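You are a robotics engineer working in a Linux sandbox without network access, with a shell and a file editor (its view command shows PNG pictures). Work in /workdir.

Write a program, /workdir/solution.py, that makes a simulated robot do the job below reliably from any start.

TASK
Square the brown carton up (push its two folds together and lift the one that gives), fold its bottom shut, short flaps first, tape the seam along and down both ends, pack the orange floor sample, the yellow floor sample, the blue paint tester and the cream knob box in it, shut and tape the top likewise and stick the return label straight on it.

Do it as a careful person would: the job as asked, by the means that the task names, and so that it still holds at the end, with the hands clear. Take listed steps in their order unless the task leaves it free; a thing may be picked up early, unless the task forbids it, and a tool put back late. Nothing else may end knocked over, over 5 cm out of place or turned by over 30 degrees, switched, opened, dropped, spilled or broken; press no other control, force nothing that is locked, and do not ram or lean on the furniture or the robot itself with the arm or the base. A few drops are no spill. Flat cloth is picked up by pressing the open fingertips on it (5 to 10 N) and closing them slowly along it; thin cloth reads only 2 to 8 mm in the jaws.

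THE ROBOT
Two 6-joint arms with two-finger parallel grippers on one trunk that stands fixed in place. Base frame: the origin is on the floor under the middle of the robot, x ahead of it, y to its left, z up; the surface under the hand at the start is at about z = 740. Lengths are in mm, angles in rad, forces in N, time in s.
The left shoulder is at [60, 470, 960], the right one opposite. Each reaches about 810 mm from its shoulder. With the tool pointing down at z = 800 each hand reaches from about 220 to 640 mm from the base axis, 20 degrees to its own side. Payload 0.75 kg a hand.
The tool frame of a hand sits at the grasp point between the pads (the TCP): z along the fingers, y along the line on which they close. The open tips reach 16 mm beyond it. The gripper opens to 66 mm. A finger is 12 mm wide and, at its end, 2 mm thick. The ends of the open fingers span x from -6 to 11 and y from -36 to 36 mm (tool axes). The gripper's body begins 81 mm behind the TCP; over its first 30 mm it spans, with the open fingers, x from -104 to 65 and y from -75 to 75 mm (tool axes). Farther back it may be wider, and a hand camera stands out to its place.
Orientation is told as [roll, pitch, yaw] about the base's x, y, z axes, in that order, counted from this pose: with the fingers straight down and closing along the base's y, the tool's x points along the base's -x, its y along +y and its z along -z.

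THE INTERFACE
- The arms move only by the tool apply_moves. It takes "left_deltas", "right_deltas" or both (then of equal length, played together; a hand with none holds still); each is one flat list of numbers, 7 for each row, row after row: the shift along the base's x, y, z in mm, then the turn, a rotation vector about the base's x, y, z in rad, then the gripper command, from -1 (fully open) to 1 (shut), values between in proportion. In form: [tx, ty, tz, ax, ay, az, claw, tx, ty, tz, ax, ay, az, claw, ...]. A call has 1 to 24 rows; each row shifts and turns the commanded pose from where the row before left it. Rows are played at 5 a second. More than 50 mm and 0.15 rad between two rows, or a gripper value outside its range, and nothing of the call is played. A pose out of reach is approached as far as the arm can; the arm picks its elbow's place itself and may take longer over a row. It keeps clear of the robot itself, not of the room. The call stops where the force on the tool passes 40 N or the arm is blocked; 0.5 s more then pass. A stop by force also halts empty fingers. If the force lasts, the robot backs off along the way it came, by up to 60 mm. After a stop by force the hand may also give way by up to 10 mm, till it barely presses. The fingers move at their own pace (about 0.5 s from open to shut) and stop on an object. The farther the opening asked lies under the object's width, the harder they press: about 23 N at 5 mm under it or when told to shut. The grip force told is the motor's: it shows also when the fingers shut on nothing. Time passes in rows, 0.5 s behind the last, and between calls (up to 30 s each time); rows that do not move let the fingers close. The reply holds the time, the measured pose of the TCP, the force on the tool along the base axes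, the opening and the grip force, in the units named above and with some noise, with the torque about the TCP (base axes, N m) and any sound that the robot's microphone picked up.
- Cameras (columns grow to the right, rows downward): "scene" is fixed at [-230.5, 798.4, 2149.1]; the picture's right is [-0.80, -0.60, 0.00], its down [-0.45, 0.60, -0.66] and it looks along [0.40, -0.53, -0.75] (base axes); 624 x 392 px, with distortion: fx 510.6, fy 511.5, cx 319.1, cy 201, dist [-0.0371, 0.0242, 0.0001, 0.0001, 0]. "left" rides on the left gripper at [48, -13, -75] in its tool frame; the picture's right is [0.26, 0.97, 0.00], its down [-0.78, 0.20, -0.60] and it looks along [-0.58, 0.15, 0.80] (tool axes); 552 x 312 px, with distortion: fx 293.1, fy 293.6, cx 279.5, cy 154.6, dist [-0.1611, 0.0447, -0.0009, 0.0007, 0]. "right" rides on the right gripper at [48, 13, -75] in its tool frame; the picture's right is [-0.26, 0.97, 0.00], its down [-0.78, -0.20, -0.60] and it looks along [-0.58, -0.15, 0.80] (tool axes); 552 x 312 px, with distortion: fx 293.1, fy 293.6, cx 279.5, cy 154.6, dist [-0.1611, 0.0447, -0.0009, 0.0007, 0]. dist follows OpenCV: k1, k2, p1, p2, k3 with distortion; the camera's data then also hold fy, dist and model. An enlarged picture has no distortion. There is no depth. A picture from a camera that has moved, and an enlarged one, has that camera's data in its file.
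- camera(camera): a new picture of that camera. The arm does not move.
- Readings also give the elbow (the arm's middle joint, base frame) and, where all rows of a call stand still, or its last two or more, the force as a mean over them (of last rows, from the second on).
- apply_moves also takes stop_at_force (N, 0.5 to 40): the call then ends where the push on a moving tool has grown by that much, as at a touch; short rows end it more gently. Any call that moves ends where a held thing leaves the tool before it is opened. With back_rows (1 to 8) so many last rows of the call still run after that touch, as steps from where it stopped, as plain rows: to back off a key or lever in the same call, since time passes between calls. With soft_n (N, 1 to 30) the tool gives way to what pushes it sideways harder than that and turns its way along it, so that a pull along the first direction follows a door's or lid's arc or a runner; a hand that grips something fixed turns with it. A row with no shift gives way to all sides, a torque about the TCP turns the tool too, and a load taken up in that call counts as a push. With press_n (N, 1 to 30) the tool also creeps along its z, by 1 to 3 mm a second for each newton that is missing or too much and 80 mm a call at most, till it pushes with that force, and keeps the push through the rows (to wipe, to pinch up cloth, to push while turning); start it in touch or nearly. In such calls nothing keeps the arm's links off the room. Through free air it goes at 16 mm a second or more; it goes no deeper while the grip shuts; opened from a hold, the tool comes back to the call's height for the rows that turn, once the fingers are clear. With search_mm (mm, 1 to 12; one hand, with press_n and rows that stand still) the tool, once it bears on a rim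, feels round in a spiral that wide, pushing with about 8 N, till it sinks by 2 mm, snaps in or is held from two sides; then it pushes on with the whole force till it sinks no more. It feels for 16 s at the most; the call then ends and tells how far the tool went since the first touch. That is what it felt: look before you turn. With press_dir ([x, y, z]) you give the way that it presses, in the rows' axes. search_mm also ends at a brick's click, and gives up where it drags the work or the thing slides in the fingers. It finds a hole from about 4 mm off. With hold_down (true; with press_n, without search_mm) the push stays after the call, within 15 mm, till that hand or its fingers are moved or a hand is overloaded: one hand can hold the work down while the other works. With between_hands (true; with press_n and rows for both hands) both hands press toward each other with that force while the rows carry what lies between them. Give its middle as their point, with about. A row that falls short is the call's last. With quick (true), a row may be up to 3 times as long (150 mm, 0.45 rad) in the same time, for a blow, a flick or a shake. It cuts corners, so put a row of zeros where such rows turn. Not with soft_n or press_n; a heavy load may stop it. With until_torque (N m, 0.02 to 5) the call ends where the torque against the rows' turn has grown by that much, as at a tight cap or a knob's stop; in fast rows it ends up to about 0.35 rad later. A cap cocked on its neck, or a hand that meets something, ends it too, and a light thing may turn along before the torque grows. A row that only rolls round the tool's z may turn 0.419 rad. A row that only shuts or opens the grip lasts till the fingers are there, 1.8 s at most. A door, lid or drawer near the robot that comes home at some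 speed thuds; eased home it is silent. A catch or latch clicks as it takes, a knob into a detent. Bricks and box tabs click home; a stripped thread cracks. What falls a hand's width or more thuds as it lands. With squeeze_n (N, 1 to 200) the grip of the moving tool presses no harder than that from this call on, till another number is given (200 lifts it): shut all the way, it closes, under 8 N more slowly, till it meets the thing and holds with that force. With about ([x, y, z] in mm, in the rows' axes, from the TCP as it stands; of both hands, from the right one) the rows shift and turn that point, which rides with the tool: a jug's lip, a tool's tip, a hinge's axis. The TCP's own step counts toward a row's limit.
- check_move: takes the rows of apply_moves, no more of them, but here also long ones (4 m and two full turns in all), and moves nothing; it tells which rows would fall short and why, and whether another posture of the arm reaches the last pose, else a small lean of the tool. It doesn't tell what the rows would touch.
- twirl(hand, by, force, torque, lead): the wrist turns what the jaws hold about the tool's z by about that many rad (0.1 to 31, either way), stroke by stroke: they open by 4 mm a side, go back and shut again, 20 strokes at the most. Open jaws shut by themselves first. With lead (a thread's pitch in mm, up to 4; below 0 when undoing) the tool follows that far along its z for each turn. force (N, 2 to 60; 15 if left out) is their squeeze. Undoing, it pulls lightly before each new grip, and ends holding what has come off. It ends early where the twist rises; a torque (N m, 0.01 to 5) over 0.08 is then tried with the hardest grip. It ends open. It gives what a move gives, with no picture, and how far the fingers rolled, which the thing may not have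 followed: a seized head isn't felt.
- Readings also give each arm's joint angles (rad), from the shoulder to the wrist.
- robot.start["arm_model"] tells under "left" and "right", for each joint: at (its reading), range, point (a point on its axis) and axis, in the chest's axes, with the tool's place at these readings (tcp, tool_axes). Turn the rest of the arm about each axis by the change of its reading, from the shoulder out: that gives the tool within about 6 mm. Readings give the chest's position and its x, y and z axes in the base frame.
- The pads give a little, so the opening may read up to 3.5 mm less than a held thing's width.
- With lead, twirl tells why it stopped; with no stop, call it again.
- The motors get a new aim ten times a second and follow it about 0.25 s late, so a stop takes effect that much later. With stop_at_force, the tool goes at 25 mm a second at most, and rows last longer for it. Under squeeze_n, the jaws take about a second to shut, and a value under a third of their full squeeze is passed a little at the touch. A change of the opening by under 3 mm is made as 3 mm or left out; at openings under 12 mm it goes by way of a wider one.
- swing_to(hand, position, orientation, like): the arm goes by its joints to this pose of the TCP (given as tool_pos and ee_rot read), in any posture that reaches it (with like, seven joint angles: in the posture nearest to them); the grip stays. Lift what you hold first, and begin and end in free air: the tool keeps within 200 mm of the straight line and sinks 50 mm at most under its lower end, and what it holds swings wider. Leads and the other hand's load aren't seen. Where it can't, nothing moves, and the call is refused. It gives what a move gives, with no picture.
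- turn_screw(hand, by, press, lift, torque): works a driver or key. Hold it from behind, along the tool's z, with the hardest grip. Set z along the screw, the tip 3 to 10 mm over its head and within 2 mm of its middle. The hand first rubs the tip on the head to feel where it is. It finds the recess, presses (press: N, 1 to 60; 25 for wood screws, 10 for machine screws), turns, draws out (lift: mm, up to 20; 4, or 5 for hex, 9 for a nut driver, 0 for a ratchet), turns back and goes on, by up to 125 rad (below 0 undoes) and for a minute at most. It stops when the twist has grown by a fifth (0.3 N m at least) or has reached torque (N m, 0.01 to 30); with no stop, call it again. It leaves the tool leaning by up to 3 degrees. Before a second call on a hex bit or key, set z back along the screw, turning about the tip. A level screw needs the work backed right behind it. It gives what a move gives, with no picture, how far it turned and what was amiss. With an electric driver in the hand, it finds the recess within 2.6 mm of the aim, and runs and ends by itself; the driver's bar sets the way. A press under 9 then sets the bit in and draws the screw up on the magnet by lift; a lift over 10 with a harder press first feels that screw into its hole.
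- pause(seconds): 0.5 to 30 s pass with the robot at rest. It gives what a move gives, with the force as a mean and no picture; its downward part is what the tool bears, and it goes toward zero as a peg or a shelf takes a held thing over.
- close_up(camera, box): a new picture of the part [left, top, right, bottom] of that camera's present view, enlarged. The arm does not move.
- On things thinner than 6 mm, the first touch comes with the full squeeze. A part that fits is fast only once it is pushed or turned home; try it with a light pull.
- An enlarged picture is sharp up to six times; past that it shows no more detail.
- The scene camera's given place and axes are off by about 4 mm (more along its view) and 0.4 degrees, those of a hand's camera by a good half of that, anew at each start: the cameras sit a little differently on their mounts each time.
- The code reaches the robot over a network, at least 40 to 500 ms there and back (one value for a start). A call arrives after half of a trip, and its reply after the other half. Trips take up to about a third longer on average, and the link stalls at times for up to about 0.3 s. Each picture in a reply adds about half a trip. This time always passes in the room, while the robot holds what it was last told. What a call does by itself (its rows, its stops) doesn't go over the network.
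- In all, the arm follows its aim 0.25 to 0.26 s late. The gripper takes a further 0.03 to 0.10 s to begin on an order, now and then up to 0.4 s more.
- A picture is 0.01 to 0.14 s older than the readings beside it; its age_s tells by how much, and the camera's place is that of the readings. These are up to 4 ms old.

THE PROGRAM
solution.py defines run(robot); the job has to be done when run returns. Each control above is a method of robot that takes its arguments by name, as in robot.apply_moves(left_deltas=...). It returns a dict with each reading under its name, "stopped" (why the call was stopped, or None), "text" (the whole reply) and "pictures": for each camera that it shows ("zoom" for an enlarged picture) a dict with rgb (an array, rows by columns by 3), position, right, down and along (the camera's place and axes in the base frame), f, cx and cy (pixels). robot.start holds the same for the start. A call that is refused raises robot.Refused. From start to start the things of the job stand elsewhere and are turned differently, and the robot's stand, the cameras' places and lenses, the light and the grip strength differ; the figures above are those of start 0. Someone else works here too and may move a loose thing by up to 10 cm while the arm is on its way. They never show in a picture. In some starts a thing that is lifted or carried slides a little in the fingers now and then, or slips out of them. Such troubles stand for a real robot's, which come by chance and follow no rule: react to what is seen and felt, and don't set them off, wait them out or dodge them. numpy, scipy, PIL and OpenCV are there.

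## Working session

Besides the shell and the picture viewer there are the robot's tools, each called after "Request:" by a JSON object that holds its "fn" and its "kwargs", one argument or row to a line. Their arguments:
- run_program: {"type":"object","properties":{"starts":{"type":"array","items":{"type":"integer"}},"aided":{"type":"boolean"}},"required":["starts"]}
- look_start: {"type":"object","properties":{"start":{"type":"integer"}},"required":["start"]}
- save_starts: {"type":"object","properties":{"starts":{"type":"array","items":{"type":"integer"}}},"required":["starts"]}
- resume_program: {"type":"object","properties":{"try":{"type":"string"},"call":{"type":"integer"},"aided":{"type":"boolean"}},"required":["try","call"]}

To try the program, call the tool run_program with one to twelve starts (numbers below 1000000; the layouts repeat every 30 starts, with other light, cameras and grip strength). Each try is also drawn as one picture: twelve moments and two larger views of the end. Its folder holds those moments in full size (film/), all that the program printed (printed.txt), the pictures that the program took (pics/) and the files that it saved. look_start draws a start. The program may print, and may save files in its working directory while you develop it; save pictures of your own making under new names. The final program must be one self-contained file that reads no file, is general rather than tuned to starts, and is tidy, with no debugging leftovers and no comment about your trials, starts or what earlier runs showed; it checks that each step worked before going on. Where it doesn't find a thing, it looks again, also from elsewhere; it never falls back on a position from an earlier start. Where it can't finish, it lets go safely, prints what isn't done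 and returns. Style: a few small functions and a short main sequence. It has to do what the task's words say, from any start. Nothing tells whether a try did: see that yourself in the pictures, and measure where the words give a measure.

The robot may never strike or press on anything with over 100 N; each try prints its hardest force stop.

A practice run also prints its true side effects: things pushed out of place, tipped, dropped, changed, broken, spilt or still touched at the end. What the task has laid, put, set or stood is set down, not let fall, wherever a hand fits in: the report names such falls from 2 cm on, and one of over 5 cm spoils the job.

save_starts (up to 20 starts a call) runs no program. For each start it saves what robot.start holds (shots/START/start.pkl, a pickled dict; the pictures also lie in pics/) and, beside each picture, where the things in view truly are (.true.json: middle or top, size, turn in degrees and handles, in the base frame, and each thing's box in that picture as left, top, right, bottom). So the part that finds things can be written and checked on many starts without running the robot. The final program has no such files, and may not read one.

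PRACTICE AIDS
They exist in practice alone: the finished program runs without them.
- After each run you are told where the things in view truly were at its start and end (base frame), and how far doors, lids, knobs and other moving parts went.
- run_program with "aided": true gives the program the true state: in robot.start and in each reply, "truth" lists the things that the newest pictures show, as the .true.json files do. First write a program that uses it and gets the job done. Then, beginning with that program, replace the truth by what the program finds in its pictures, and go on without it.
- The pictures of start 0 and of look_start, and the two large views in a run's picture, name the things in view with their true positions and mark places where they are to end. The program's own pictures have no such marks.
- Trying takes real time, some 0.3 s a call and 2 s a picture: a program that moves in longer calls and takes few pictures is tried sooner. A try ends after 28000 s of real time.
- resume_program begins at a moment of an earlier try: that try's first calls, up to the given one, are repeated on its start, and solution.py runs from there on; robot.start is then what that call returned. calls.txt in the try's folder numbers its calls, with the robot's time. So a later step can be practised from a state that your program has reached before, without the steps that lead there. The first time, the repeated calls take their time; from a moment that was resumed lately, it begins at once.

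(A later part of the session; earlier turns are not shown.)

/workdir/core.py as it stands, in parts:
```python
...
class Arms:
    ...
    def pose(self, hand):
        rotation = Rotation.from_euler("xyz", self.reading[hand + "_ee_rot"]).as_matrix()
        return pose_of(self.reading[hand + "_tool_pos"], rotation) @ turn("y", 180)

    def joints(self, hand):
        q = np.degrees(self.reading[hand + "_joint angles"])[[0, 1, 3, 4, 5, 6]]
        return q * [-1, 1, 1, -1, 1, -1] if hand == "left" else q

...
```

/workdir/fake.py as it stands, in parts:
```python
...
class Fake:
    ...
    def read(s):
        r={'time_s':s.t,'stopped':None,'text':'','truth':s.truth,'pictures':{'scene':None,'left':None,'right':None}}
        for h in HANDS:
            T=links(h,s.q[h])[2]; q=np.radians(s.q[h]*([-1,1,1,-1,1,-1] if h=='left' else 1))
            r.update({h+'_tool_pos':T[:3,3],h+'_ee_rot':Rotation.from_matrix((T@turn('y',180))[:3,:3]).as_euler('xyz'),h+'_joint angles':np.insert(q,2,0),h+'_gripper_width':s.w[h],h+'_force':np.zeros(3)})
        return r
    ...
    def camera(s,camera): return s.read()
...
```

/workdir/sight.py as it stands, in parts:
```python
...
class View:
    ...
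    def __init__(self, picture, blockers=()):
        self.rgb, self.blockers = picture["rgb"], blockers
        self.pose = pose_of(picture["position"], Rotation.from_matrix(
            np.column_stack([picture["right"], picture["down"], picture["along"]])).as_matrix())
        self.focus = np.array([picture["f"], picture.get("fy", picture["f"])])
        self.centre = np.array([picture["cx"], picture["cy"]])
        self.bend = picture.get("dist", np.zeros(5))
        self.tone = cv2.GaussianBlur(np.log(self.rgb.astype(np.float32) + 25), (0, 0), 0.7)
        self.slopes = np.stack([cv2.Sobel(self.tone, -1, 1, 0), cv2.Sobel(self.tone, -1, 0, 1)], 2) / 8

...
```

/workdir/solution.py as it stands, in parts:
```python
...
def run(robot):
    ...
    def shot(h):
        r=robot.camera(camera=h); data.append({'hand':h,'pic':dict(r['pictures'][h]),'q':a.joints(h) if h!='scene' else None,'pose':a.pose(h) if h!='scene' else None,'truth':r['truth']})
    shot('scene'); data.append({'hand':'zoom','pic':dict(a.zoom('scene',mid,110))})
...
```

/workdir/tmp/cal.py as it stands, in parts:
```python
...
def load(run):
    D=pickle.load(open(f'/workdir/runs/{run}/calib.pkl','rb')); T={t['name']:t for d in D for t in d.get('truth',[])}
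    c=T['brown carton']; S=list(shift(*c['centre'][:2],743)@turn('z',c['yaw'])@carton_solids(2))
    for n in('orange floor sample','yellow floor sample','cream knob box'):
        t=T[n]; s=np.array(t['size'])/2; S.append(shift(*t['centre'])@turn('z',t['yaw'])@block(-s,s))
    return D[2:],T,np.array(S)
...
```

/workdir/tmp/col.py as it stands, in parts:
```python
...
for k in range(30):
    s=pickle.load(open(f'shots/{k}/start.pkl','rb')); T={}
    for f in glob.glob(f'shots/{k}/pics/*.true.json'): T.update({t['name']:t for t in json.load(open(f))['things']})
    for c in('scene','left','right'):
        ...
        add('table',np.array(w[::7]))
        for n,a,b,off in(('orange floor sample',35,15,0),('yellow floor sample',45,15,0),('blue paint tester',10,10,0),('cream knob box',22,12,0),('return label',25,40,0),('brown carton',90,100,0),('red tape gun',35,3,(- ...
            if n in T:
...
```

View /workdir/tmp/a.png

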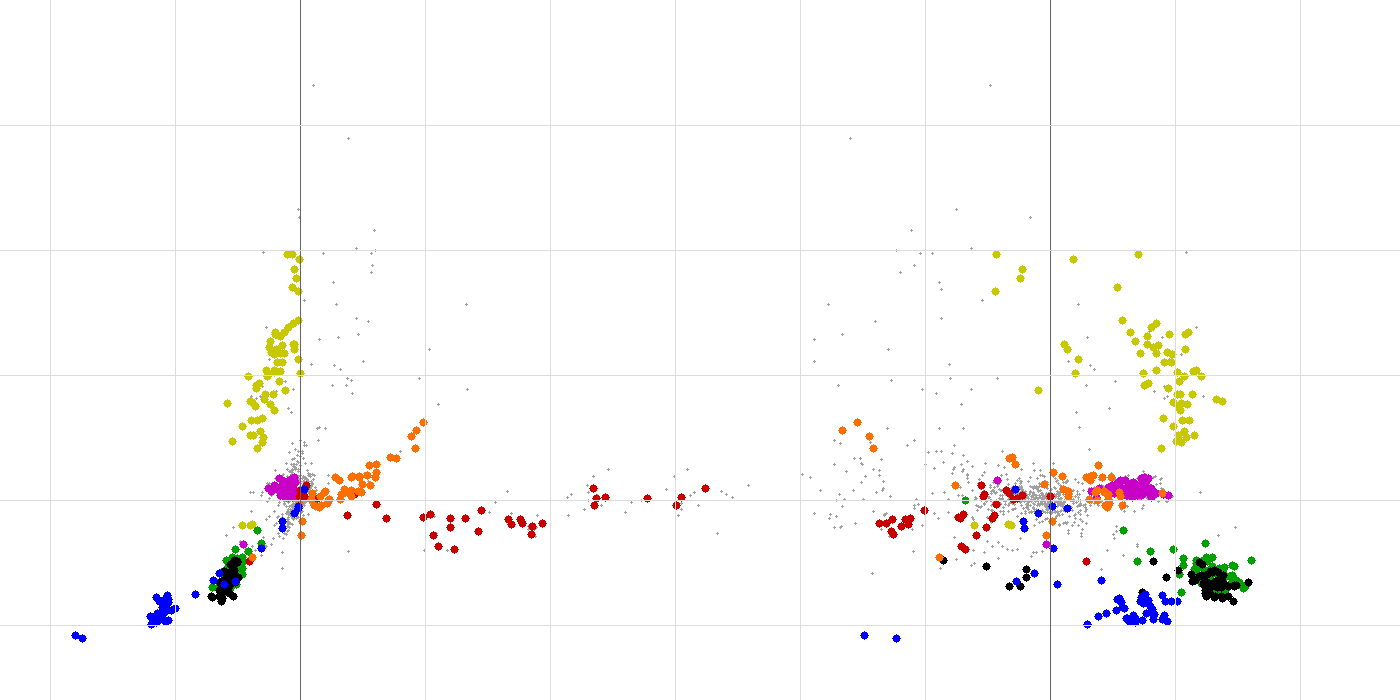

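```bash
mkdir -p /workdir/src && cd /workdir && cat > src/1_poses.py <<'E'
"""Erects a flat carton, tapes its bottom, packs four things in it, tapes its top and labels it.

Lengths are in mm, angles in degrees, forces in N; a pose is a 4 x 4 matrix.
"""
import cv2
import numpy as np
from scipy.spatial.transform import Rotation

LEFT, RIGHT = HANDS = "left", "right"
SIDE = {LEFT: 1, RIGHT: -1}
TABLE = 740.0
OPEN = 66.0


class Trouble(Exception):
    """Something did not work."""


# ---------------------------------------------------------------- poses

def shift(x=0.0, y=0.0, z=0.0):
    pose = np.eye(4)
    pose[:3, 3] = x, y, z
    return pose


def turn(axis, degrees):
    i, j = {"x": (1, 2), "y": (2, 0), "z": (0, 1)}[axis]
    c, s = np.cos(np.radians(degrees)), np.sin(np.radians(degrees))
    pose = np.eye(4)
    pose[i, i], pose[i, j], pose[j, i], pose[j, j] = c, -s, s, c
    return pose


def sincos(degrees):
    return np.sin(np.radians(degrees)), np.cos(np.radians(degrees))


def pose_of(position, rotation):
    pose = shift(*position)
    pose[:3, :3] = rotation
    return pose


def on_table(x, y, yaw):
    return shift(x, y, TABLE) @ turn("z", yaw)


def yaw_of(pose):
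    return np.degrees(np.arctan2(pose[1, 0], pose[0, 0]))


def inverse(pose):
    return pose_of(-pose[:3, :3].T @ pose[:3, 3], pose[:3, :3].T)


def apply(pose, points):
    return np.asarray(points, float) @ pose[:3, :3].T + pose[:3, 3]


def step_between(a, b):
    """Shift and rotation vector (rad), in the base's axes, that lead from pose a to pose b."""
    return np.r_[b[:3, 3] - a[:3, 3], Rotation.from_matrix(b[:3, :3] @ a[:3, :3].T).as_rotvec()]


def stepped(pose, step):
    return pose_of(pose[:3, 3] + step[:3], Rotation.from_rotvec(step[3:]).as_matrix() @ pose[:3, :3])


def nudge(values):
    """The pose of a small shift (mm) and turn (degrees)."""
    return pose_of(values[:3], Rotation.from_rotvec(values[3:], degrees=True).as_matrix())


def lean(azimuth, tilt, roll=0.0):
    """Fingers tilted from straight down toward an azimuth; with no roll they are side by side."""
    return turn("z", azimuth) @ turn("y", 180 - tilt) @ turn("z", roll)


def tip_at(point, attitude, side=0.0):
    """Tool pose that puts the fingertips' middle, or the spot `side` mm along their line, on a point."""
    return shift(*point) @ attitude @ shift(-2, -side, -16)


# ---------------------------------------------------------------- kinematics

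UPPER_ARM, FOREARM, WRIST, CRANK = 305.85, 300.0, 199.8, 11.22
JOINT_LOW = np.array([-168, -98, 8, -168, -99, -167])
JOINT_HIGH = np.array([168, 64, 172, 168, 120, 167])
FRICTION_LAG = np.array([0.17, 0.55, 0.4, 0.2, 0.22, 0.2])
STIFFNESS = np.array([78, 250, 240, 30, 85, 20]) * 1000


def shoulder(hand):
    return np.array([60, 470 * SIDE[hand], 960.0])


def links(hand, q):
    """Poses of the upper arm, the forearm and the tool at these joint angles."""
    upper = shift(*shoulder(hand)) @ turn("z", q[0]) @ turn("y", q[1] + CRANK)
    fore = upper @ shift(z=UPPER_ARM) @ turn("y", q[2] - CRANK) @ turn("z", q[3])
    return upper, fore, fore @ shift(z=FOREARM) @ turn("y", q[4]) @ turn("z", q[5]) @ shift(z=WRIST)


def posture(hand, pose):
    """Joint angles for a tool pose; a stretched arm where it is out of reach."""
    w = apply(pose, [0, 0, -WRIST]) - shoulder(hand)
    d = min(np.linalg.norm(w), UPPER_ARM + FOREARM - 1e-6)
    bend = 180 - np.degrees(np.arccos((UPPER_ARM**2 + FOREARM**2 - d * d) / (2 * UPPER_ARM * FOREARM)))
    rise = np.arccos((UPPER_ARM**2 + d * d - FOREARM**2) / (2 * UPPER_ARM * d))
    q0, q1 = np.degrees([np.arctan2(w[1], w[0]), np.arctan2(np.hypot(w[0], w[1]), w[2]) - rise])
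    m = (turn("z", q0) @ turn("y", q1 + bend)).T @ pose
    wrist = np.arctan2(m[1, 2], m[0, 2]), np.arccos(np.clip(m[2, 2], -1, 1)), np.arctan2(m[2, 1], -m[2, 0])
    return np.array([q0, q1 - CRANK, bend + CRANK, *np.degrees(wrist)])


def deflection(hand, q, force, point):
    """Degrees by which the joints' aims must lead for a point of the tool to exert a force."""
    if not np.any(force):
        return np.zeros(6)
    spots = np.array([apply(links(hand, q + np.degrees(1e-4) * way)[2], point) for way in np.eye(7, 6)])
    return np.degrees((spots[:6] - spots[6]) @ force / 1e-4 / STIFFNESS)


def joint_room(q):
    """Degrees to the nearest joint limit; a nearly straight elbow or wrist counts as one."""
    return min((q - JOINT_LOW).min(), (JOINT_HIGH - q).min(), q[2] - CRANK - 12, q[4] - 4)
E
cat > src/2_solids.py <<'E'


# ---------------------------------------------------------------- solids: boxes, each a pose scaled to the unit cube

def block(low, high):
    low, high = np.array(low, float), np.array(high, float)
    return shift(*(low + high) / 2) @ np.diag([*np.abs(high - low) / 2, 1])


def upright(x, y, length, width, low, high):
    return block([x - length / 2, y - width / 2, low], [x + length / 2, y + width / 2, high])


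def halves(solids):
    return np.linalg.norm(solids[:, :3, :3], axis=1)


def corners(solids):
    signs = np.array([[x, y, z, 1] for x in (-1, 1) for y in (-1, 1) for z in (-1, 1)])
    return (signs @ solids.transpose(0, 2, 1))[..., :3].reshape(-1, 3)


def gaps(points, solids):
    """The distance of each point from each solid; below zero inside."""
    half = halves(solids)[:, None]
    outside = np.abs((points - solids[:, None, :3, 3]) @ (solids[:, :3, :3] / half)) - half
    return np.linalg.norm(np.maximum(outside, 0), axis=2) + np.minimum(outside.max(2), 0)


def hidden(points, eye, solids, margin):
    """Which points the solids, grown by a margin, hide from an eye."""
    inverses = np.linalg.inv(solids)
    half = 1 + margin / halves(solids)[:, None]
    start = (inverses[:, :3, :3] @ eye + inverses[:, :3, 3])[:, None]
    ray = (points - eye) @ inverses[:, :3, :3].transpose(0, 2, 1) + 1e-9
    one, other = (-half - start) / ray, (half - start) / ray
    enter, leave = np.minimum(one, other).max(2), np.maximum(one, other).min(2)
    return ((enter < leave) & (enter > 0) & (enter < 1 - 1.5 / np.linalg.norm(points - eye, axis=1))).any(0)


class Outline:
    """Samples along the edges of solids, but for flush joints; of a round solid, along its upper rim."""

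    def __init__(self, solids, spacing, rounds=()):
        owners, places = [], []
        for number, half in enumerate(halves(solids)):
            if number in rounds:
                count = int(np.pi * half[0] / spacing) * 2
                pairs = [[[*sincos(360 * k / count + ahead), 1] for ahead in (0, 2)] for k in range(count)]
            else:
                pairs = [[np.roll([along + ahead / half[axis], a, b], axis) for ahead in (0, 1)]
                         for axis in np.flatnonzero(half > 5) for a in (-1, 1) for b in (-1, 1)
                         for along in np.linspace(-1, 1, 2 * max(2, int(2 * half[axis] / spacing)) + 1)[1::2]]
            owners += [number] * len(pairs)
            places += pairs
        self.owners, self.places = np.array(owners), np.array(places).transpose(1, 0, 2)
        keep = (gaps(self.on(solids)[0], solids) < 0.4).sum(0) == 1
        self.owners, self.places = self.owners[keep], self.places[:, keep]

    def on(self, solids):
        """The samples, and for each a point a little further along its edge."""
        return np.einsum("nij,knj->kni", solids[self.owners, :3, :3], self.places) + solids[self.owners, :3, 3]


def hand_solids(hand, opening):
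    """The gripper in its tool frame: twelve slices of the fingers, then rail, body and cameras."""
    solids = []
    for front, back in ((16, 8), (8, -4), (-4, -20), (-20, -38), (-38, -55), (-55, -81)):
        flare = min((16 - (front + back) / 2) / 71, 1)
        solids += [block([-4 - 18 * flare, side * opening / 2, front],
                         [8 + 19 * flare, side * (opening / 2 + 2 + 26 * flare), back]) for side in (1, -1)]
    return np.array(solids + [upright(-5, 0, 60, 150, -105, -81), upright(0, 0, 70, 70, -215, -105),
                              upright(-85, 0, 46, 44, -140, -83), upright(-50, 0, 40, 44, -140, -115),
                              upright(50, -13 * SIDE[hand], 30, 28, -92, -62)])


def arm_solids(hand, q, gripper):
    upper, fore, tool = links(hand, q)
    return np.array([*tool @ gripper, fore @ upright(0, 0, 56, 56, 0, FOREARM),
                     upper @ upright(0, 0, 70, 70, 0, UPPER_ARM)])


ROOM = np.array([block([250, -900, 700], [950, 600, TABLE]), block([-200, -700, 500], [175, 700, 822]),
                 block([-200, -700, 500], [950, -610, 1800])])


# ---------------------------------------------------------------- the things

class Thing:
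    """Boxes that follow from a few values: x, y and yaw on a base, then the angles of any joints."""

    def __init__(self, name, boxes=(), rounds=(), colour=None, values=(0, 0, 0)):
        self.name, self.boxes, self.rounds, self.colour = name, np.array(boxes), rounds, colour
        self.values, self.base = np.array(values, float), shift(z=TABLE)

    def shape(self, joints):
        return self.boxes

    def pose(self, values=None):
        x, y, yaw = (self.values if values is None else values)[:3]
        return self.base @ shift(x, y) @ turn("z", yaw)

    def solids(self, values=None):
        return self.pose(values) @ self.shape((self.values if values is None else values)[3:])


class Carton(Thing):
    """The carton: x runs across the seam, y along it. Lying, its open end faces -x; standing, upward.

    Its joints are the angle between its walls, then the near, right, far and left flap of that end.
    """

    def __init__(self):
        super().__init__("carton", values=(0, 0, 0, 2, 0, 0, 0, 0))
        self.pitch, self.sealed = 0, False

    def shape(self, joints):
        wall, *flaps = joints
        sin, cos = sincos(wall)
        solids, corner = [], turn("y", self.pitch) @ turn("z", -90) @ shift(-110 - 80 * cos, 0, -80 * sin)
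        for k, flap in enumerate(flaps):
            length, hinge, bend = (160, 47, 180 - wall) if k % 2 else (220, 50.5, wall)
            solids += [corner @ block([0, -hinge, -3], [length, hinge, 0])]
            solids += [corner @ shift(y=end * hinge) @ turn("x", end * angle)
                       @ block([3, 0, -3], [length - 3, end * 80, 0]) for end, angle in ((-1, flap), (1, 90 * self.sealed))]
            corner = corner @ shift(length) @ turn("y", -bend)
        return shift(z=self.height(wall)) @ np.array(solids)

    def height(self, wall=90):
        """Of its middle above the table."""
        return (53.5 if self.sealed else 130.5) if self.pitch else 3 + 80 * sincos(wall)[0]


def make_things():
    """The feeder stands for the label too: its frame lies under the label's middle."""
    return [Thing("label", [upright(26, 0, 118, 120, 0, 74), upright(0, 0, 114, 76, 74.5, 75)], colour="white"),
            Thing("gun", [upright(20, 7, 104, 104, 5, 53), upright(-94, -17, 118, 22, 9, 49),
                          upright(141, -50, 24, 24, 3, 55)], (0, 2), "red"),
            Thing("pot", [upright(0, 0, 54, 54, 0, 41)], (0,), "blue"),
            Thing("yellow sample", [upright(0, 0, 120, 48, 0, 20)], colour="yellow"),
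            Thing("orange sample", [upright(0, 0, 100, 50, 0, 20)], colour="orange"),
            Thing("knob box", [upright(0, 0, 70, 45, 0, 38)], colour="white")]
E
cat > src/3_sight.py <<'E'


# ---------------------------------------------------------------- pictures

def grid(*axes):
    return np.stack(np.meshgrid(*axes, indexing="ij"), -1).reshape(-1, len(axes))


def span(reach, step):
    return np.arange(-(reach // step), reach // step + 1) * step


def normals_of(pixels):
    tangent = pixels[1] - pixels[0]
    return tangent[..., ::-1] * [1, -1] / (np.linalg.norm(tangent, axis=-1, keepdims=True) + 1e-9)


def contrast(slopes, normals):
    """How clearly an edge with these normals shows in the colour slopes."""
    across = ((slopes[..., :3] * normals[..., :1] + slopes[..., 3:] * normals[..., 1:])**2).sum(-1)
    return np.maximum(np.sqrt(across) - 1.5 * np.sqrt(np.abs((slopes**2).sum(-1) - across)), 0)


class View:
    """A picture with its camera, and the parts of the robot that stand in its way."""

    def __init__(self, picture, blockers):
        axes = np.column_stack([picture["right"], picture["down"], picture["along"]])
        self.pose = self.told = pose_of(picture["position"], Rotation.from_matrix(axes).as_matrix())
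        self.rgb, self.blockers = np.array(picture["rgb"]), inverse(self.pose) @ blockers
        self.focus = np.array([picture["f"], picture.get("fy", picture["f"])])
        self.centre = np.array([picture["cx"], picture["cy"]])
        self.bend = picture.get("dist", np.zeros(5))
        self.size = np.array(self.rgb.shape[1::-1])
        tone = cv2.GaussianBlur(np.log(self.rgb.astype(np.float32) + 25), (0, 0), 0.7)
        self.slopes = np.dstack([cv2.Sobel(tone, -1, 1, 0), cv2.Sobel(tone, -1, 0, 1)]) / 8

    def project(self, points, pose=None):
        local = apply(inverse(self.pose if pose is None else pose), points)
        depth = np.maximum(local[..., 2], 1)
        x, y = np.clip(local[..., 0] / depth, -3, 3), np.clip(local[..., 1] / depth, -3, 3)
        k1, k2, p1, p2, k3 = self.bend
        r = x * x + y * y
        k = 1 + r * (k1 + r * (k2 + r * k3))
        return self.centre + self.focus * np.stack([x * k + 2 * p1 * x * y + p2 * (r + 2 * x * x),
                                                    y * k + 2 * p2 * x * y + p1 * (r + 2 * y * y)], -1)

    def scale(self, point):
        """Pixels to the millimetre."""
        return self.focus[0] / np.linalg.norm(point - self.pose[:3, 3])

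    def frames(self, pixels):
        return ((pixels > 3) & (pixels < self.size - 4)).all(-1)

    def shows(self, points, solids=()):
        seen = self.frames(self.project(points))
        for obstacles, margin in ((self.pose @ self.blockers, 2.0), (solids, -0.2)):
            if len(obstacles) and seen.any():
                seen[seen] = ~hidden(points[seen], self.pose[:3, 3], obstacles, margin)
        return seen

    def at(self, image, pixels):
        columns, rows = np.moveaxis(np.clip(np.rint(pixels), 0, self.size - 1).astype(int), -1, 0)
        return image[rows, columns]

    def edges(self, slack):
        """For eight directions, how surely an edge runs within some pixels: from 0 to 1."""
        strength = [contrast(self.slopes, np.float32(sincos(90 - 22.5 * k))) for k in range(8)]
        wide = cv2.dilate(np.dstack(strength), np.ones((2 * int(slack) + 1,) * 2, np.uint8))
        wide = cv2.GaussianBlur(wide, (0, 0), 0.5 + slack / 3)
        return wide / (wide + 0.04)

    def support(self, edges, pixels):
        """How much better than chance rows of projected samples lie on edges."""
        normals = normals_of(pixels)
        bins = np.rint(np.arctan2(normals[..., 1], normals[..., 0]) * 8 / np.pi).astype(int) % 8
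        columns, rows = np.moveaxis(np.clip(np.rint(pixels[0]), 0, self.size - 1).astype(int), -1, 0)
        return ((edges[rows, columns, bins] - 0.2) * self.frames(pixels[0])).sum(-1)

    def match(self, points, solids, reach):
        """The samples in sight, their normals, the nearest clear edge point along each, and its weight."""
        seen = self.shows(points[0], solids)
        pixels = self.project(points[:, seen])
        normals, steps = normals_of(pixels), span(reach + 1, 0.5)
        if not seen.any():
            return seen, normals, pixels[0], np.zeros(0)
        line = pixels[0][:, None] + steps[:, None] * normals[:, None]
        lines = np.float32([line + k * normals[:, None, ::-1] * [1, -1] for k in (-1.5, 0, 1.5)])
        profile = sum(contrast(cv2.remap(self.slopes, one, None, cv2.INTER_LINEAR), normals[:, None]) for one in lines) / 3
        before, here, after = profile[:, :-2], profile[:, 1:-1], profile[:, 2:]
        clear = here / (here + 0.06) * (here >= before) * (here > after) * (here > 0.012)
        best = np.arange(len(line)), (clear * np.exp(-(steps[1:-1] / reach)**2)).argmax(1)
        peak = (after - before) / (2 * (2 * here - before - after) + 1e-6)
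        offset = steps[1:-1][best[1]] + 0.5 * np.clip(peak[best], -1, 1)
        return seen, normals, pixels[0] + offset[:, None] * normals, clear[best]

    def tints(self, points):
        """Redness, yellowness and brightness at points, each against the table's; NaN where it is black."""
        image = cv2.GaussianBlur(self.rgb.astype(np.float32), (0, 0), 0.8) + 8
        pixels = self.project(grid(range(300, 760, 10), range(-600, 400, 10), [TABLE]))
        wood = self.at(image, pixels[self.frames(pixels)])
        wood = wood[(wood[:, 0] > 1.25 * wood[:, 2]) & (wood[:, 0] > 58)]
        pixels = self.project(points)
        logs = np.log(self.at(image, pixels) / (np.median(wood, 0) if len(wood) > 30 else [172, 129, 90]))
        logs[~self.frames(pixels) | (logs.max(-1) < -1)] = np.nan
        red, green, blue = np.moveaxis(logs, -1, 0)
        return red - green, green - blue, green


COLOURS = {"white": lambda red, yellow, light: (abs(red + 0.28) < 0.14) & (yellow < -0.13) & (light > 0.15),
           "red": lambda red, yellow, light: (red > 0.45) & (yellow < 0.12),
           "blue": lambda red, yellow, light: red < -0.43,
           "yellow": lambda red, yellow, light: (yellow > 0.18) & (red < 0.03),
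           "orange": lambda red, yellow, light: (red + 0.3 * np.maximum(light, 0) > 0.13) & (yellow > -0.1)}


def coloured(views, colour, points, solids=()):
    """For each point, the share of the views in which it has a colour."""
    votes, voters = 0.0, 0.3
    for view in views:
        tints = view.tints(points)
        seen = np.isfinite(tints[0])
        if len(solids):
            seen &= ~hidden(points, view.pose[:3, 3], solids, 4.0)
        votes, voters = votes + (seen & COLOURS[colour](*tints)), voters + seen
    return votes / voters


# ---------------------------------------------------------------- fitting things to pictures

def solve(views, matches, outline, model, values, prior, spread, tolerance):
    """One robust Gauss-Newton step; the model gives the cameras' poses and the solids for its values."""
    def misfit(trial):
        poses, solids = model(trial)
        points = outline.on(solids)[0]
        return np.concatenate([((view.project(points[seen], pose) - targets) * normals).sum(1)
                               for view, pose, (seen, normals, targets, _) in zip(views, poses, matches)])

    errors, ways = misfit(values), np.diag(spread)[spread > 0]
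    slopes = np.array([(misfit(values + 1e-3 * way) - errors) / 1e-3 for way in ways])
    weighted = slopes * np.concatenate([match[3] for match in matches]) / (1 + (errors / tolerance)**2)
    pull = (values - prior)[spread > 0] / spread[spread > 0]
    return values - np.linalg.solve(weighted @ slopes.T + np.eye(len(ways)), weighted @ errors + pull) @ ways


def refine(views, outline, model, values, prior, spread, reaches, others=()):
    """Draws a model onto the nearest edges; gives its values and the share of its outline that lies on one."""
    for reach in reaches:
        poses, solids = model(values)
        for view, pose in zip(views, poses):
            view.pose = pose
        matches = [view.match(outline.on(solids), np.array([*solids, *others]), reach) for view in views]
        values = solve(views, matches, outline, model, values, prior, np.array(spread, float), reach / 3)
    weights = np.concatenate([match[3] for match in matches])
    return values, (weights > 0).sum() / (len(weights) + 5)


def sweep(views, thing, outline, reach, yaws, step, others):
    """The values, on a grid of places and yaws, at which a thing's outline fits the views best."""
    moves = grid(span(reach, step), span(reach, step), [0])
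    edges = [view.edges(0.6 * step * view.scale(thing.pose()[:3, 3])) for view in views]
    best = -np.inf, thing.values
    for yaw in yaws:
        values = np.r_[thing.values[:2], thing.values[2] + yaw, thing.values[3:]]
        solids, scores = thing.solids(values), 0
        points = outline.on(solids)
        for view, edge in zip(views, edges):
            seen = points[:, None, view.shows(points[0], np.array([*solids, *others]))]
            scores += view.support(edge, view.project(seen + (moves @ thing.base[:3, :3].T)[:, None]))
        values[:2] += moves[scores.argmax(), :2]
        best = max(best, (scores.max(), values), key=lambda entry: entry[0])
    return best[1]


def swing(views, thing, outline, joints, others):
    """Sets each joint, within its (low, high) range, to the angle that fits the views best."""
    edges = [view.edges(2 * view.scale(thing.pose()[:3, 3])) for view in views]

    def score(values):
        solids = thing.solids(values)
        points = outline.on(solids)
        return sum(view.support(edge, view.project(points[:, view.shows(points[0], np.array([*solids, *others]))]))
                   for view, edge in zip(views, edges))

    for k, (low, high) in joints.items():
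        thing.values = max((np.r_[thing.values[:k], angle, thing.values[k + 1:]]
                            for angle in np.arange(low, high + 1, 3)), key=score)


def locate(views, thing, reach, turning, joints=None, others=(), step=5):
    """Fits a thing to the views, starting from its present values, and tells how well it fits (0 to 1)."""
    joints = joints or {}
    size = np.linalg.norm(corners(thing.solids()) - thing.pose()[:3, 3], axis=1).max()
    for _ in range(2 if joints else 1):
        outline = Outline(thing.solids(), size / 9, thing.rounds)
        thing.values = sweep(views, thing, outline, reach, span(turning, np.degrees(step / size) * 1.4), step, others)
        if joints:
            swing(views, thing, outline, joints, others)
    spread = [10, 10, 10 if turning else 0] + [10 * (k in joints) for k in range(3, len(thing.values))]
    poses, outline = [view.pose for view in views], Outline(thing.solids(), size / 25, thing.rounds)
    thing.values, fit = refine(views, outline, lambda values: (poses, thing.solids(values)), thing.values,
                               thing.values, spread, (step + 1, 4, 3, 2, 1.5), others)
    return fit


def align(view, solids):
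    """Turns and shifts a camera of unsure pose until it sees solids where they are."""
    outline, edges, start = Outline(solids, 8), view.edges(1), view.pose
    points = outline.on(solids)[:, ::2]
    points, moves = points[:, view.shows(points[0], solids)], grid(span(36, 2), span(36, 2))
    scores = {roll: view.support(edges, view.project(points, start @ turn("z", roll))[:, None] + moves[:, None])
              for roll in span(6, 2)}
    roll = max(scores, key=lambda angle: scores[angle].max())
    right, down = np.degrees(moves[scores[roll].argmax()] / view.focus)
    return refine([view], outline, lambda values: ([start @ nudge(values)], solids), np.array([0, 0, 0, down, -right, roll]),
                  np.zeros(6), [12, 12, 12, 4, 4, 4], (8, 6, 5, 4, 3, 2, 1.5))[1]
E
cat > build.py <<'E'
"""build.py [final]: src/*.py -> prog.py, and solution.py (with the practice harness unless final)"""
import glob,sys
text=''.join(open(f).read() for f in sorted(glob.glob('/workdir/src/*.py')))
open('/workdir/prog.py','w').write(text)
if 'final' in sys.argv: open('/workdir/solution.py','w').write(text)
elif len(sys.argv)>1: open('/workdir/solution.py','w').write(text+'\n\n'+open('/workdir/harness.py').read()+'\n'+open(sys.argv[1]).read())
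E
python3 build.py; cat > tmp/t1.py <<'E'
import sys; sys.path.insert(0,'/workdir')
from prog import *
import json,glob,pickle,time
np.set_printoptions(precision=1,suppress=True,linewidth=200)
def joints(r,hand):
    q=np.degrees(r[hand+"_joint angles"])[[0,1,3,4,5,6]]; return q*[-1,1,1,-1,1,-1] if hand=="left" else q
for k in range(30):
    s=pickle.load(open(f'shots/{k}/start.pkl','rb')); T={}
    for f in glob.glob(f'shots/{k}/pics/*.true.json'): T.update({t['name']:t for t in json.load(open(f))['things']})
    v=View(s['pictures']['scene'],np.concatenate([arm_solids(h,joints(s,h),hand_solids(h,66)) for h in HANDS]))
    t0=time.time(); c=Carton(); c.values[:3]=430,-60,10
    v.blockers,keep=v.blockers[:0],v.blockers
    c.values=sweep([v],c,Outline(c.solids(),25),200,span(90,4),10,()); v.blockers=keep
    fit=locate([v],c,15,6)
    t=T['brown carton']; tr=apply(on_table(*t['centre'][:2],t['yaw']),[80,0,0]); 
    fk=max(np.abs(links(h,joints(s,h))[2][:3,3]-s[h+'_tool_pos']).max() for h in HANDS)
    print(k,c.values[:3]-[tr[0],tr[1],t['yaw']+90],'%.2f %.1fs fk %.1f'%(fit,time.time()-t0,fk),end='\n' if k%3==2 else ' | ')
E
python3 tmp/t1.py
```

```text
0 [  5.5 -16.9   0.2] 0.97 1.9s fk 0.6 | 1 [-3.5 -4.6 -0.3] 0.96 1.9s fk 0.5 | 2 [ 5.6  8.4 -0.4] 0.92 1.9s fk 0.5
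3 [ 4.9 -9.3  0.1] 0.88 1.9s fk 0.4 | 4 [ 2.7 14.3 -0.3] 0.94 1.9s fk 0.5 | 5 [ 3.2 -7.5 -0.4] 0.97 1.9s fk 0.8
6 [10.5 -7.1 -0.3] 0.97 1.9s fk 0.4 | 7 [ 0.9 -5.5 -0.6] 0.96 1.9s fk 0.7 | 8 [-1.5 -3.   0.1] 0.87 1.9s fk 0.5
9 [ -6.  -16.1  -0.2] 0.93 1.8s fk 0.4 | 10 [-1.6  5.6  0.3] 0.98 1.8s fk 0.4 | 11 [-137.5    1.6   63.4] 0.43 1.8s fk 0.2
12 [ -1.  -15.4  -0.3] 0.96 1.8s fk 0.4 | 13 [ 8.7 -7.4  1.5] 0.95 1.9s fk 0.3 | 14 [1.1 4.9 0.2] 0.97 1.6s fk 0.6
15 [12.6 -9.9  1.4] 0.98 1.9s fk 0.6 | 16 [ 2.8 -1.5  0.3] 0.95 1.9s fk 0.5 | 17 [ 1.5 -6.1 -1.9] 0.86 1.9s fk 0.7
18 [-6.3  4.  -0.2] 0.95 1.8s fk 0.5 | 19 [ 244.3 -217.4  -55.3] 0.63 1.8s fk 0.7 | 20 [ 3.3  2.  -0.2] 0.97 1.9s fk 0.3
21 [-1.5 -3.9 -0.4] 0.98 1.8s fk 0.4 | 22 [-162.5  -20.4   -5.4] 0.67 1.9s fk 0.3 | 23 [ 9.1 -3.9  0.3] 0.98 1.9s fk 0.7
24 [ 2.9 -8.7 -0.1] 0.95 1.8s fk 0.4 | 25 [-4.2  1.8 -0.2] 0.95 1.9s fk 0.3 | 26 [ -1.4 -11.7  -0.4] 0.89 1.9s fk 0.6
27 [ 2.9 -2.1 -0.4] 0.98 1.9s fk 0.5 | 28 [  1.9 -12.9  -0. ] 0.97 1.8s fk 0.6 | 29 [14.5  7.   0.7] 0.97 1.8s fk 0.9
```

```bash
cd /workdir && cat > src/4_arms.py <<'E'


# ---------------------------------------------------------------- the arms

TIP = np.array([2, 0, 16.0])


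class Arm:
    """One soft arm: what it reads, how far its joints read amiss, where it is meant to be, what it holds."""

    def __init__(self, hand, start):
        self.hand, self.side, self.reading = hand, SIDE[hand], start
        self.offset, self.camera_error = np.zeros(6), np.zeros(6)
        self.mount = inverse(self.told()) @ View(start["pictures"][hand], ROOM).pose
        self.opening, self.contact = OPEN, TIP
        self.held, self.weight = np.zeros((0, 4, 4)), 0.0
        self.outline = Outline(self.solids(self.joints()), 20)
        self.resume()

    def told(self):
        rotation = Rotation.from_euler("xyz", self.reading[self.hand + "_ee_rot"]).as_matrix()
        return pose_of(self.reading[self.hand + "_tool_pos"], rotation) @ turn("y", 180)

    def joints(self):
        q = np.degrees(self.reading[self.hand + "_joint angles"])[[0, 1, 3, 4, 5, 6]]
        return q * [-self.side, 1, 1, -self.side, 1, -self.side] + self.offset

    def correction(self, q, offset):
        """What turns a pose as read at these joint readings into the true one."""
        return links(self.hand, q + offset)[2] @ inverse(links(self.hand, q)[2])

    def pose(self):
        return self.correction(self.joints() - self.offset, self.offset) @ self.told()

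    def width(self):
        return self.reading[self.hand + "_gripper_width"]

    def solids(self, q, opening=None):
        return arm_solids(self.hand, q, hand_solids(self.hand, self.opening if opening is None else opening))

    def resume(self):
        """Takes the present pose for the goal, as the robot does after a stop."""
        self.goal, self.command = self.pose(), self.told()
        self.lead, self.force = np.zeros(6), np.zeros(3)

    def rows(self, poses, forces):
        """Rows for a path, each joint led by its friction lag and by its give under the loads."""
        q, rows = posture(self.hand, self.goal), []
        for pose, force in zip(poses, forces):
            before, q = q, posture(self.hand, pose)
            self.lead = np.clip(self.lead + 4 * (q - before), -FRICTION_LAG, FRICTION_LAG)
            give = deflection(self.hand, q, force, self.contact)
            if self.weight:
                give += deflection(self.hand, q, [0, 0, self.weight], self.held[0, :3, 3])
            command = links(self.hand, q - self.offset + self.lead + give)[2]
            rows += [*step_between(self.command, command), 1 - 2 * self.opening / OPEN]
            self.command, self.goal, self.force = command, pose, force
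        return [float(value) for value in rows]

    def clearance(self, postures, obstacles, opening=None):
        """At each posture, the least gap between the obstacles and the arm with what it holds."""
        gripper = hand_solids(self.hand, self.opening if opening is None else opening)
        load = Outline(self.held, 20).on(self.held)[0] if len(self.held) else np.zeros((0, 3))
        result = []
        for q in postures:
            points = np.r_[self.outline.on(arm_solids(self.hand, q, gripper))[0], apply(links(self.hand, q)[2], load)]
            rough = gaps(points[::8], obstacles).min(1)
            result.append(gaps(points, obstacles[rough < rough.min() + 60]).min())
        return np.array(result)


def rest_pose(arm):
    return tip_at([300, 400 * arm.side, 1060], lean(0, 20))


class Cell:
    """The robot and what is known of the things before it."""

    def __init__(self, robot):
        self.robot, self.reply = robot, robot.start
        self.arms = self.left, self.right = [Arm(hand, robot.start) for hand in HANDS]
        self.carton, self.things = Carton(), []
        self.scene, self.scene_correction = View(robot.start["pictures"]["scene"], ROOM), np.eye(4)

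    def solids(self, but=()):
        return np.array([solid for thing in self.things if thing not in but for solid in thing.solids()]).reshape(-1, 4, 4)

    def obstacles(self, arm, but=()):
        other = self.right if arm is self.left else self.left
        return np.array([*ROOM, *self.solids(but), *other.solids(other.joints()), *other.pose() @ other.held])

    def take(self, reply):
        self.reply = self.left.reading = self.right.reading = reply

    def move(self, paths, step=30.0, free=True, wait=0, push=None, **options):
        """Takes each arm through its poses. `free` says that they end touching nothing firm; `push` gives for
        an arm the force that it exerts at each pose, or at all of them. Tells whether a sought touch came."""
        forces = {arm: np.broadcast_to((push or {}).get(arm, arm.force), (len(paths[arm]), 3)) for arm in paths}
        poses, pushes = {arm: [arm.goal] for arm in paths}, {arm: [arm.force] for arm in paths}
        for i, targets in enumerate(zip(*paths.values())):
            steps = {arm: step_between(poses[arm][-1], target) for arm, target in zip(paths, targets)}
            count = 1 + int(max(max(np.linalg.norm(s[:3]) / step, np.linalg.norm(s[3:]) / 0.11,
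                                    np.linalg.norm(forces[arm][i] - pushes[arm][-1]) / 2.5) for arm, s in steps.items()))
            for arm in paths:
                poses[arm] += [stepped(poses[arm][-1], steps[arm] * (k + 1) / count) for k in range(count)]
                pushes[arm] += list(np.linspace(pushes[arm][-1], forces[arm][i], count + 1)[1:])
        for arm in paths:
            poses[arm], pushes[arm] = (rows[arm][1:] + rows[arm][-1:] * wait for rows in (poses, pushes))
        for k in range(0, len(poses[arm]), 24):
            deltas = {arm.hand + "_deltas": arm.rows(poses[arm][k:k + 24], pushes[arm][k:k + 24]) for arm in paths}
            self.take(self.robot.apply_moves(**deltas, **options))
            if self.reply["stopped"] or "out of reach" in self.reply["text"]:
                for arm in paths:
                    arm.resume()
                if "stop_at_force" in options:
                    return True
                raise Trouble(f"a move was stopped ({self.reply['stopped'] or 'out of reach'})")
        for arm in paths if free else ():
            arm.command = stepped(arm.command, step_between(arm.goal, arm.pose()))
        return False

    def go(self, arm, *poses, push=None, **options):
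        return self.move({arm: list(poses)}, push=None if push is None else {arm: push}, **options)

    def settle(self, poses, step=30.0):
        """Takes arms to poses in free air and corrects until the readings agree."""
        for _ in range(3):
            self.move({arm: [pose] for arm, pose in poses.items()}, step=step)
            if max(np.linalg.norm((arm.pose() - pose)[:3, 3]) for arm, pose in poses.items()) < 1.5:
                break

    def grip(self, openings, **options):
        for arm, opening in openings.items():
            arm.opening = opening
        self.move({arm: [arm.goal] for arm in openings}, wait=3, free=False, **options)

    def route(self, arm, pose, but=()):
        """Poses on a way by the joints that keeps clear of everything, or None."""
        obstacles = self.obstacles(arm, but)
        ends = np.array([posture(arm.hand, end) for end in (arm.goal, pose)])
        rooms = arm.clearance(ends, obstacles)
        lifts = [(0, 0), (0, 80), (80, 0), (80, 80), (0, 180), (180, 0), (180, 180), (280, 280)]
        for via in ([], [rest_pose(arm)]):
            for first, last in lifts:
                stops = [posture(arm.hand, stop) for stop in (arm.goal, shift(z=first) @ arm.goal, *via, shift(z=last) @ pose, pose)]
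                way = [q for a, b in zip(stops, stops[1:]) for q in np.linspace(a, b, int(np.ceil(np.abs(b - a) / [3, 3, 4, 6, 5, 6]).max()) + 1)[1:]]
                path = np.array([links(arm.hand, q)[2] for q in way]).reshape(-1, 4, 4)
                need = np.min([np.minimum(room - 3 + 0.2 * np.linalg.norm(path[:, :3, 3] - end[:3, 3], axis=1), 25)
                               for room, end in zip(rooms, (arm.goal, pose))], 0)
                if all(arm.clearance([q], obstacles) >= least for q, least in zip(way, need)):
                    return [*path, pose]
        return None

    def travel(self, arm, pose, but=(), step=45.0):
        path = self.route(arm, pose, but)
        if path is None:
            raise Trouble(f"the {arm.hand} hand has no free way")
        self.go(arm, *path, step=step)

    def blockers(self):
        return np.array([solid for arm in self.arms for solid in arm.solids(arm.joints(), arm.width())])

    def hand_view(self, arm):
        own = np.repeat(self.arms, len(self.blockers()) // 2) == arm
        own[np.argmax(own):np.argmax(own) + 12] = False
        picture = self.robot.camera(camera=arm.hand)["pictures"][arm.hand]
        view = View(picture, self.blockers()[~own])
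        view.joints = arm.joints() - arm.offset
        view.pose = arm.correction(view.joints, arm.offset) @ view.told @ nudge(arm.camera_error)
        view.blockers = inverse(view.pose) @ self.blockers()[~own]
        return view

    def scene_view(self, points):
        """An enlarged picture of the part of the scene that holds these points."""
        pixels = np.clip(self.scene.project(points), 0, self.scene.size - 1)
        box = [int(edge) for edge in (*np.maximum(pixels.min(0) - 12, 0), *np.minimum(pixels.max(0) + 12, self.scene.size))]
        view = View(self.robot.close_up(camera="scene", box=box)["pictures"]["zoom"], self.blockers())
        view.pose = self.scene_correction @ view.told
        return view

    def viewpoints(self, arm, target, distance, steepness=0.55):
        """Free poses, the easiest first, from which the hand's camera sees a point past the fingers."""
        sight = arm.mount[:3, :3] @ [0, -0.24, 0.97]
        attitudes = [lean(*angles) for angles in grid(range(-180, 180, 30), (0, 25, 50, 75), range(-135, 181, 45))]
        poses = [shift(*target) @ attitude @ shift(*-arm.mount[:3, 3] - distance * sight)
                 for attitude in attitudes if (attitude[:3, :3] @ sight)[2] < -steepness]
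        easy, obstacles = posture(arm.hand, rest_pose(arm)), self.obstacles(arm)
        options = [(posture(arm.hand, pose), pose) for pose in poses if 200 < pose[0, 3] < 620]
        for q, pose in sorted(options, key=lambda option: np.abs((option[0] - easy) * [2, 1, 1, 1, 1, 0.5]).sum()):
            if joint_room(q) > 10 and arm.clearance([q], obstacles) > 45:
                yield pose
E
cat > src/5_survey.py <<'E'


# ---------------------------------------------------------------- finding the things

BENCH = block([260, -560, TABLE], [790, 400, TABLE + 60])


def rest(cell):
    for arm in cell.arms:
        cell.travel(arm, rest_pose(arm))


def find_flat_carton(cell):
    """Searches the whole bench, with the scene camera or else with the hands' cameras; gives the view used."""
    carton = cell.carton
    for arm in (None, *cell.arms):
        if arm:
            cell.travel(arm, next(cell.viewpoints(arm, [430, 0, TABLE], 420, 0.8)))
        view = cell.hand_view(arm) if arm else cell.scene_view(corners(BENCH[None]))
        carton.values[:3] = 430, -60, 10
        carton.values = sweep([view], carton, Outline(carton.solids(), 25), 200, span(90, 4), 10, ())
        if locate([view], carton, 15, 6) > (0.6 if arm else 0.75):
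            return
    raise Trouble("the flat carton was not found")


def varied_views(cell, arm, count):
    """Pictures of the flat carton from postures that differ as much as they can."""
    target = apply(cell.carton.pose(), [0, 40 * arm.side, 0])
    poses = [pose for pose in cell.viewpoints(arm, target, 340) if arm.clearance([posture(arm.hand, pose)], ROOM) > 110]
    postures, chosen = np.array([posture(arm.hand, pose) for pose in poses]), [0]
    for _ in range(count - 1):
        chosen.append((np.abs(postures[:, None] - postures[chosen]) @ [2, 2, 2, 1, 1, 0.5]).min(1).argmax())
    views = []
    for k in sorted(chosen, key=lambda k: postures[k, 3] + 0.3 * postures[k, 5]):
        cell.travel(arm, poses[k])
        views.append(cell.hand_view(arm))
    cell.travel(arm, rest_pose(arm))
    return views


def calibrate(cell, scene, hand_views):
    """Finds the joints' offsets and the cameras' errors with which all views agree on the flat carton."""
    carton, solids = cell.carton, cell.carton.solids()
    pairs = [(k, view) for k, views in enumerate(hand_views) for view in views if align(view, solids) > 0.6]
    views, outline = [scene] + [view for _, view in pairs], Outline(solids, 8)

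    def scene_correction(values):
        return cell.scene.told @ nudge(values[24:30]) @ inverse(cell.scene.told)

    def model(values):
        arms = values[:24].reshape(2, 2, 6)
        poses = [cell.arms[k].correction(view.joints, arms[k, 0]) @ view.told @ nudge(arms[k, 1]) for k, view in pairs]
        return [scene_correction(values) @ scene.told] + poses, carton.solids(values[30:])

    values = prior = np.r_[np.zeros(30), carton.values]
    spread = np.array(2 * [1.5, 1.5, 1.5, 3, 3, 3, 2, 2, 4, 0.25, 0.25, 0.25] + [4, 4, 8, 0.4, 0.4, 0.4, 30, 30, 3] + 5 * [0])
    matches = [view.match(outline.on(solids), solids, 2) for view in views]
    for tolerance in (30, 10, 3, 1):
        values = solve(views, matches, outline, model, values, prior, spread, tolerance)
    values, fit = refine(views, outline, model, values, prior, spread, (3, 2, 1.5))
    if fit < 0.75 or min(sum(k == side for k, _ in pairs) for side in (0, 1)) < 4:
        raise Trouble("the cameras disagree")
    for arm, (offset, error) in zip(cell.arms, values[:24].reshape(2, 2, 6)):
        arm.goal = arm.correction(posture(arm.hand, arm.goal) - arm.offset, offset) @ inverse(arm.correction(
            posture(arm.hand, arm.goal) - arm.offset, arm.offset)) @ arm.goal
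        arm.offset, arm.camera_error = offset, error
    cell.scene_correction, carton.values = scene_correction(values), values[30:]
    return views


def candidates(views, thing, others):
    """The few places on the bench where the views show most of a thing's colour, and little of it around."""
    xs, ys = np.arange(250, 800, 7), np.arange(-620, 480, 7)
    mark = thing.boxes[1 if thing.name in ("gun", "label") else 0]
    top, width = mark[2, 3] + mark[2, 2], 2 * min(mark[0, 0], mark[1, 1])
    share = coloured(views, thing.colour, grid(xs, ys, [TABLE + top]), others).reshape(len(xs), len(ys))
    score = cv2.GaussianBlur(share, (0, 0), width / 21) - cv2.GaussianBlur(share, (0, 0), width / 7)
    peaks = np.argwhere((score == cv2.dilate(score, np.ones((9, 9)))) & (score > 0.06))
    return [np.array([xs[i], ys[j]]) for i, j in sorted(peaks, key=lambda peak: -score[tuple(peak)])[:4]]
E
cat > harness.py <<'E'
# ================================================================ practice harness (not part of the final program)
import pickle, os, glob, sys, time, traceback
np.set_printoptions(precision=1, suppress=True, linewidth=200)


class Spy:
    def __init__(s, robot):
        s.robot, s.start, s.T, s.calls, s.t = robot, robot.start, {}, 0, robot.start['time_s']
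        s.Refused = robot.Refused; s.note(robot.start)

    def note(s, r):
        s.now = {t['name']: t for t in r.get('truth', [])}; s.T.update(s.now); s.t = r.get('time_s', s.t); return r

    def __getattr__(s, name):
        def call(**k):
            s.calls += 1; r = s.note(getattr(s.robot, name)(**k))
            if r.get('stopped') and 'as much as was asked' not in r['stopped']: print('!! call %d t%.0f' % (s.calls, s.t), r['stopped'][:150])
            return r
        return call
E
cat > tmp/e1.py <<'E'
def run(robot):
    robot=Spy(robot); cell=Cell(robot); t0=time.time()
    rest(cell); find_flat_carton(cell); scene=cell.scene_view(corners(cell.carton.solids())); locate([scene],cell.carton,10,3)
    t=robot.T['brown carton']; tr=np.r_[apply(on_table(*t['centre'][:2],t['yaw']),[80,0,0])[:2],t['yaw']+90]
    print('scene err',cell.carton.values[:3]-tr,scene.rgb.shape)
    hv=[varied_views(cell,arm,7) for arm in cell.arms]
    views=calibrate(cell,scene,hv)
    print('calib err',cell.carton.values[:3]-tr,len(views),[(a.offset,a.camera_error) for a in cell.arms],'t',robot.t,robot.calls,'real %.0f'%(time.time()-t0))
    more=[cell.scene_view(corners(BENCH[None]))]
    for arm,targets in((cell.left,([450,250,740],[620,120,740])),(cell.right,([450,-400,740],[640,-200,740]))):
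        for p in targets:
            cell.travel(arm,next(cell.viewpoints(arm,p,380))); more.append(cell.hand_view(arm))
        if arm is cell.right:
            g=robot.T['red tape gun']
            for p in list(cell.viewpoints(arm,g['centre'],300))[::25][:3]:
                cell.travel(arm,p); more.append(cell.hand_view(arm))
        cell.travel(arm,rest_pose(arm))
    for v in views+more: v.__dict__.pop('slopes')
    pickle.dump(([v.__dict__ for v in views],[v.__dict__ for v in more],robot.T,cell.carton.values),open('survey.pkl','wb'))
E
python3 build.py tmp/e1.py; cat > fake2.py <<'E'
"""offline stand-in: plays rows on the kinematic model"""
import sys; sys.path.insert(0,'/workdir')
from prog import *
import pickle,glob,json
np.set_printoptions(precision=1,suppress=True,linewidth=200)
def truth(k):
    T={}
    for f in glob.glob(f'/workdir/shots/{k}/pics/*.true.json'): T.update({t['name']:t for t in json.load(open(f))['things']})
    return T
class Fake:
    Refused=Exception
    def __init__(s,k):
        s.start=pickle.load(open(f'/workdir/shots/{k}/start.pkl','rb')); s.q={h:Arm(h,s.start).joints() for h in HANDS}; s.w={h:66. for h in HANDS}; s.t=0; s.n=0; s.watch=None
    def read(s):
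        r={'time_s':s.t,'stopped':None,'text':''}
        for h in HANDS:
            T=links(h,s.q[h])[2]; q=np.radians(s.q[h]*([-1,1,1,-1,1,-1] if h=='left' else 1))
            r.update({h+'_tool_pos':T[:3,3],h+'_ee_rot':Rotation.from_matrix((T@turn('y',180))[:3,:3]).as_euler('xyz'),h+'_joint angles':np.insert(q,2,0),h+'_gripper_width':s.w[h],h+'_force':np.zeros(3)})
        return r
    def apply_moves(s,**k):
        s.n+=1; rows={h:np.reshape(k[h+'_deltas'],(-1,7)) for h in HANDS if h+'_deltas' in k}
        for i in range(len(next(iter(rows.values())))):
            for h in rows:
                r=rows[h][i]; assert np.linalg.norm(r[:3])<=50 and np.linalg.norm(r[3:6])<=0.15,(h,r)
                s.q[h]=posture(h,stepped(links(h,s.q[h])[2],r[:6])); s.w[h]=33*(1-r[6])
            s.t+=0.2
            if s.watch: s.watch(rows)
        s.t+=0.7
        return s.read()
    def pause(s,seconds): s.t+=seconds; return s.read()
E
cat > tmp/t2.py <<'E'
import sys; sys.path.insert(0,'/workdir')
from fake2 import *
import time
Cell.hand_view=lambda s,arm: print(arm.joints().round(),arm.pose()[:3,3].round()) if k==0 else None
for k in range(30):
    r=Fake(k); cell=Cell(r); t=truth(k)['brown carton']; tr=np.r_[apply(on_table(*t['centre'][:2],t['yaw']),[80,0,0])[:2],t['yaw']+90]; cell.carton.values[:3]=tr
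    t0=time.time(); rest(cell); P=Outline(cell.carton.solids(),20).on(cell.carton.solids())[0]
    vis=1-hidden(P,cell.scene.pose[:3,3],cell.blockers(),5).mean()
    if k%6==0: [varied_views(cell,a,7) for a in cell.arms]
    print(k,'vis %.2f'%vis,cell.scene.pose[:3,3].round(),r.n,round(r.t),'%.1f'%(time.time()-t0),end='\n' if k%3==2 else ' | ')
E
python3 tmp/t2.py
```

```text
[ -38.   36.   77.  -56.   46. -140.] [455.   5. 921.]
[-51.  17. 112. -75.  30.  11.] [300.  24. 915.]
[-36.  40.  73. -53.  71.  15.] [400.  39. 904.]
[ -72.   42.   48.    6.   66. -103.] [ 270. -120.  965.]
[-57.  24.  82. -17.  53.  -5.] [311.  -6. 945.]
[-47.  41.  55. -24.  78.  33.] [389.   6. 932.]
[-65.  37.  52.  15.  69.  98.] [361. -56. 985.]Traceback (most recent call last):
  File "/workdir/tmp/t2.py", line 9, in <module>
    if k%6==0: [varied_views(cell,a,7) for a in cell.arms]
                ~~~~~~~~~~~~^^^^^^^^^^
  File "/workdir/prog.py", line 709, in varied_views
    chosen.append((np.abs(postures[:, None] - postures[chosen]) @ [2, 2, 2, 1, 1, 0.5]).min(1).argmax())
                                              ~~~~~~~~^^^^^^^^
IndexError: index 0 is out of bounds for axis 0 with size 0
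```

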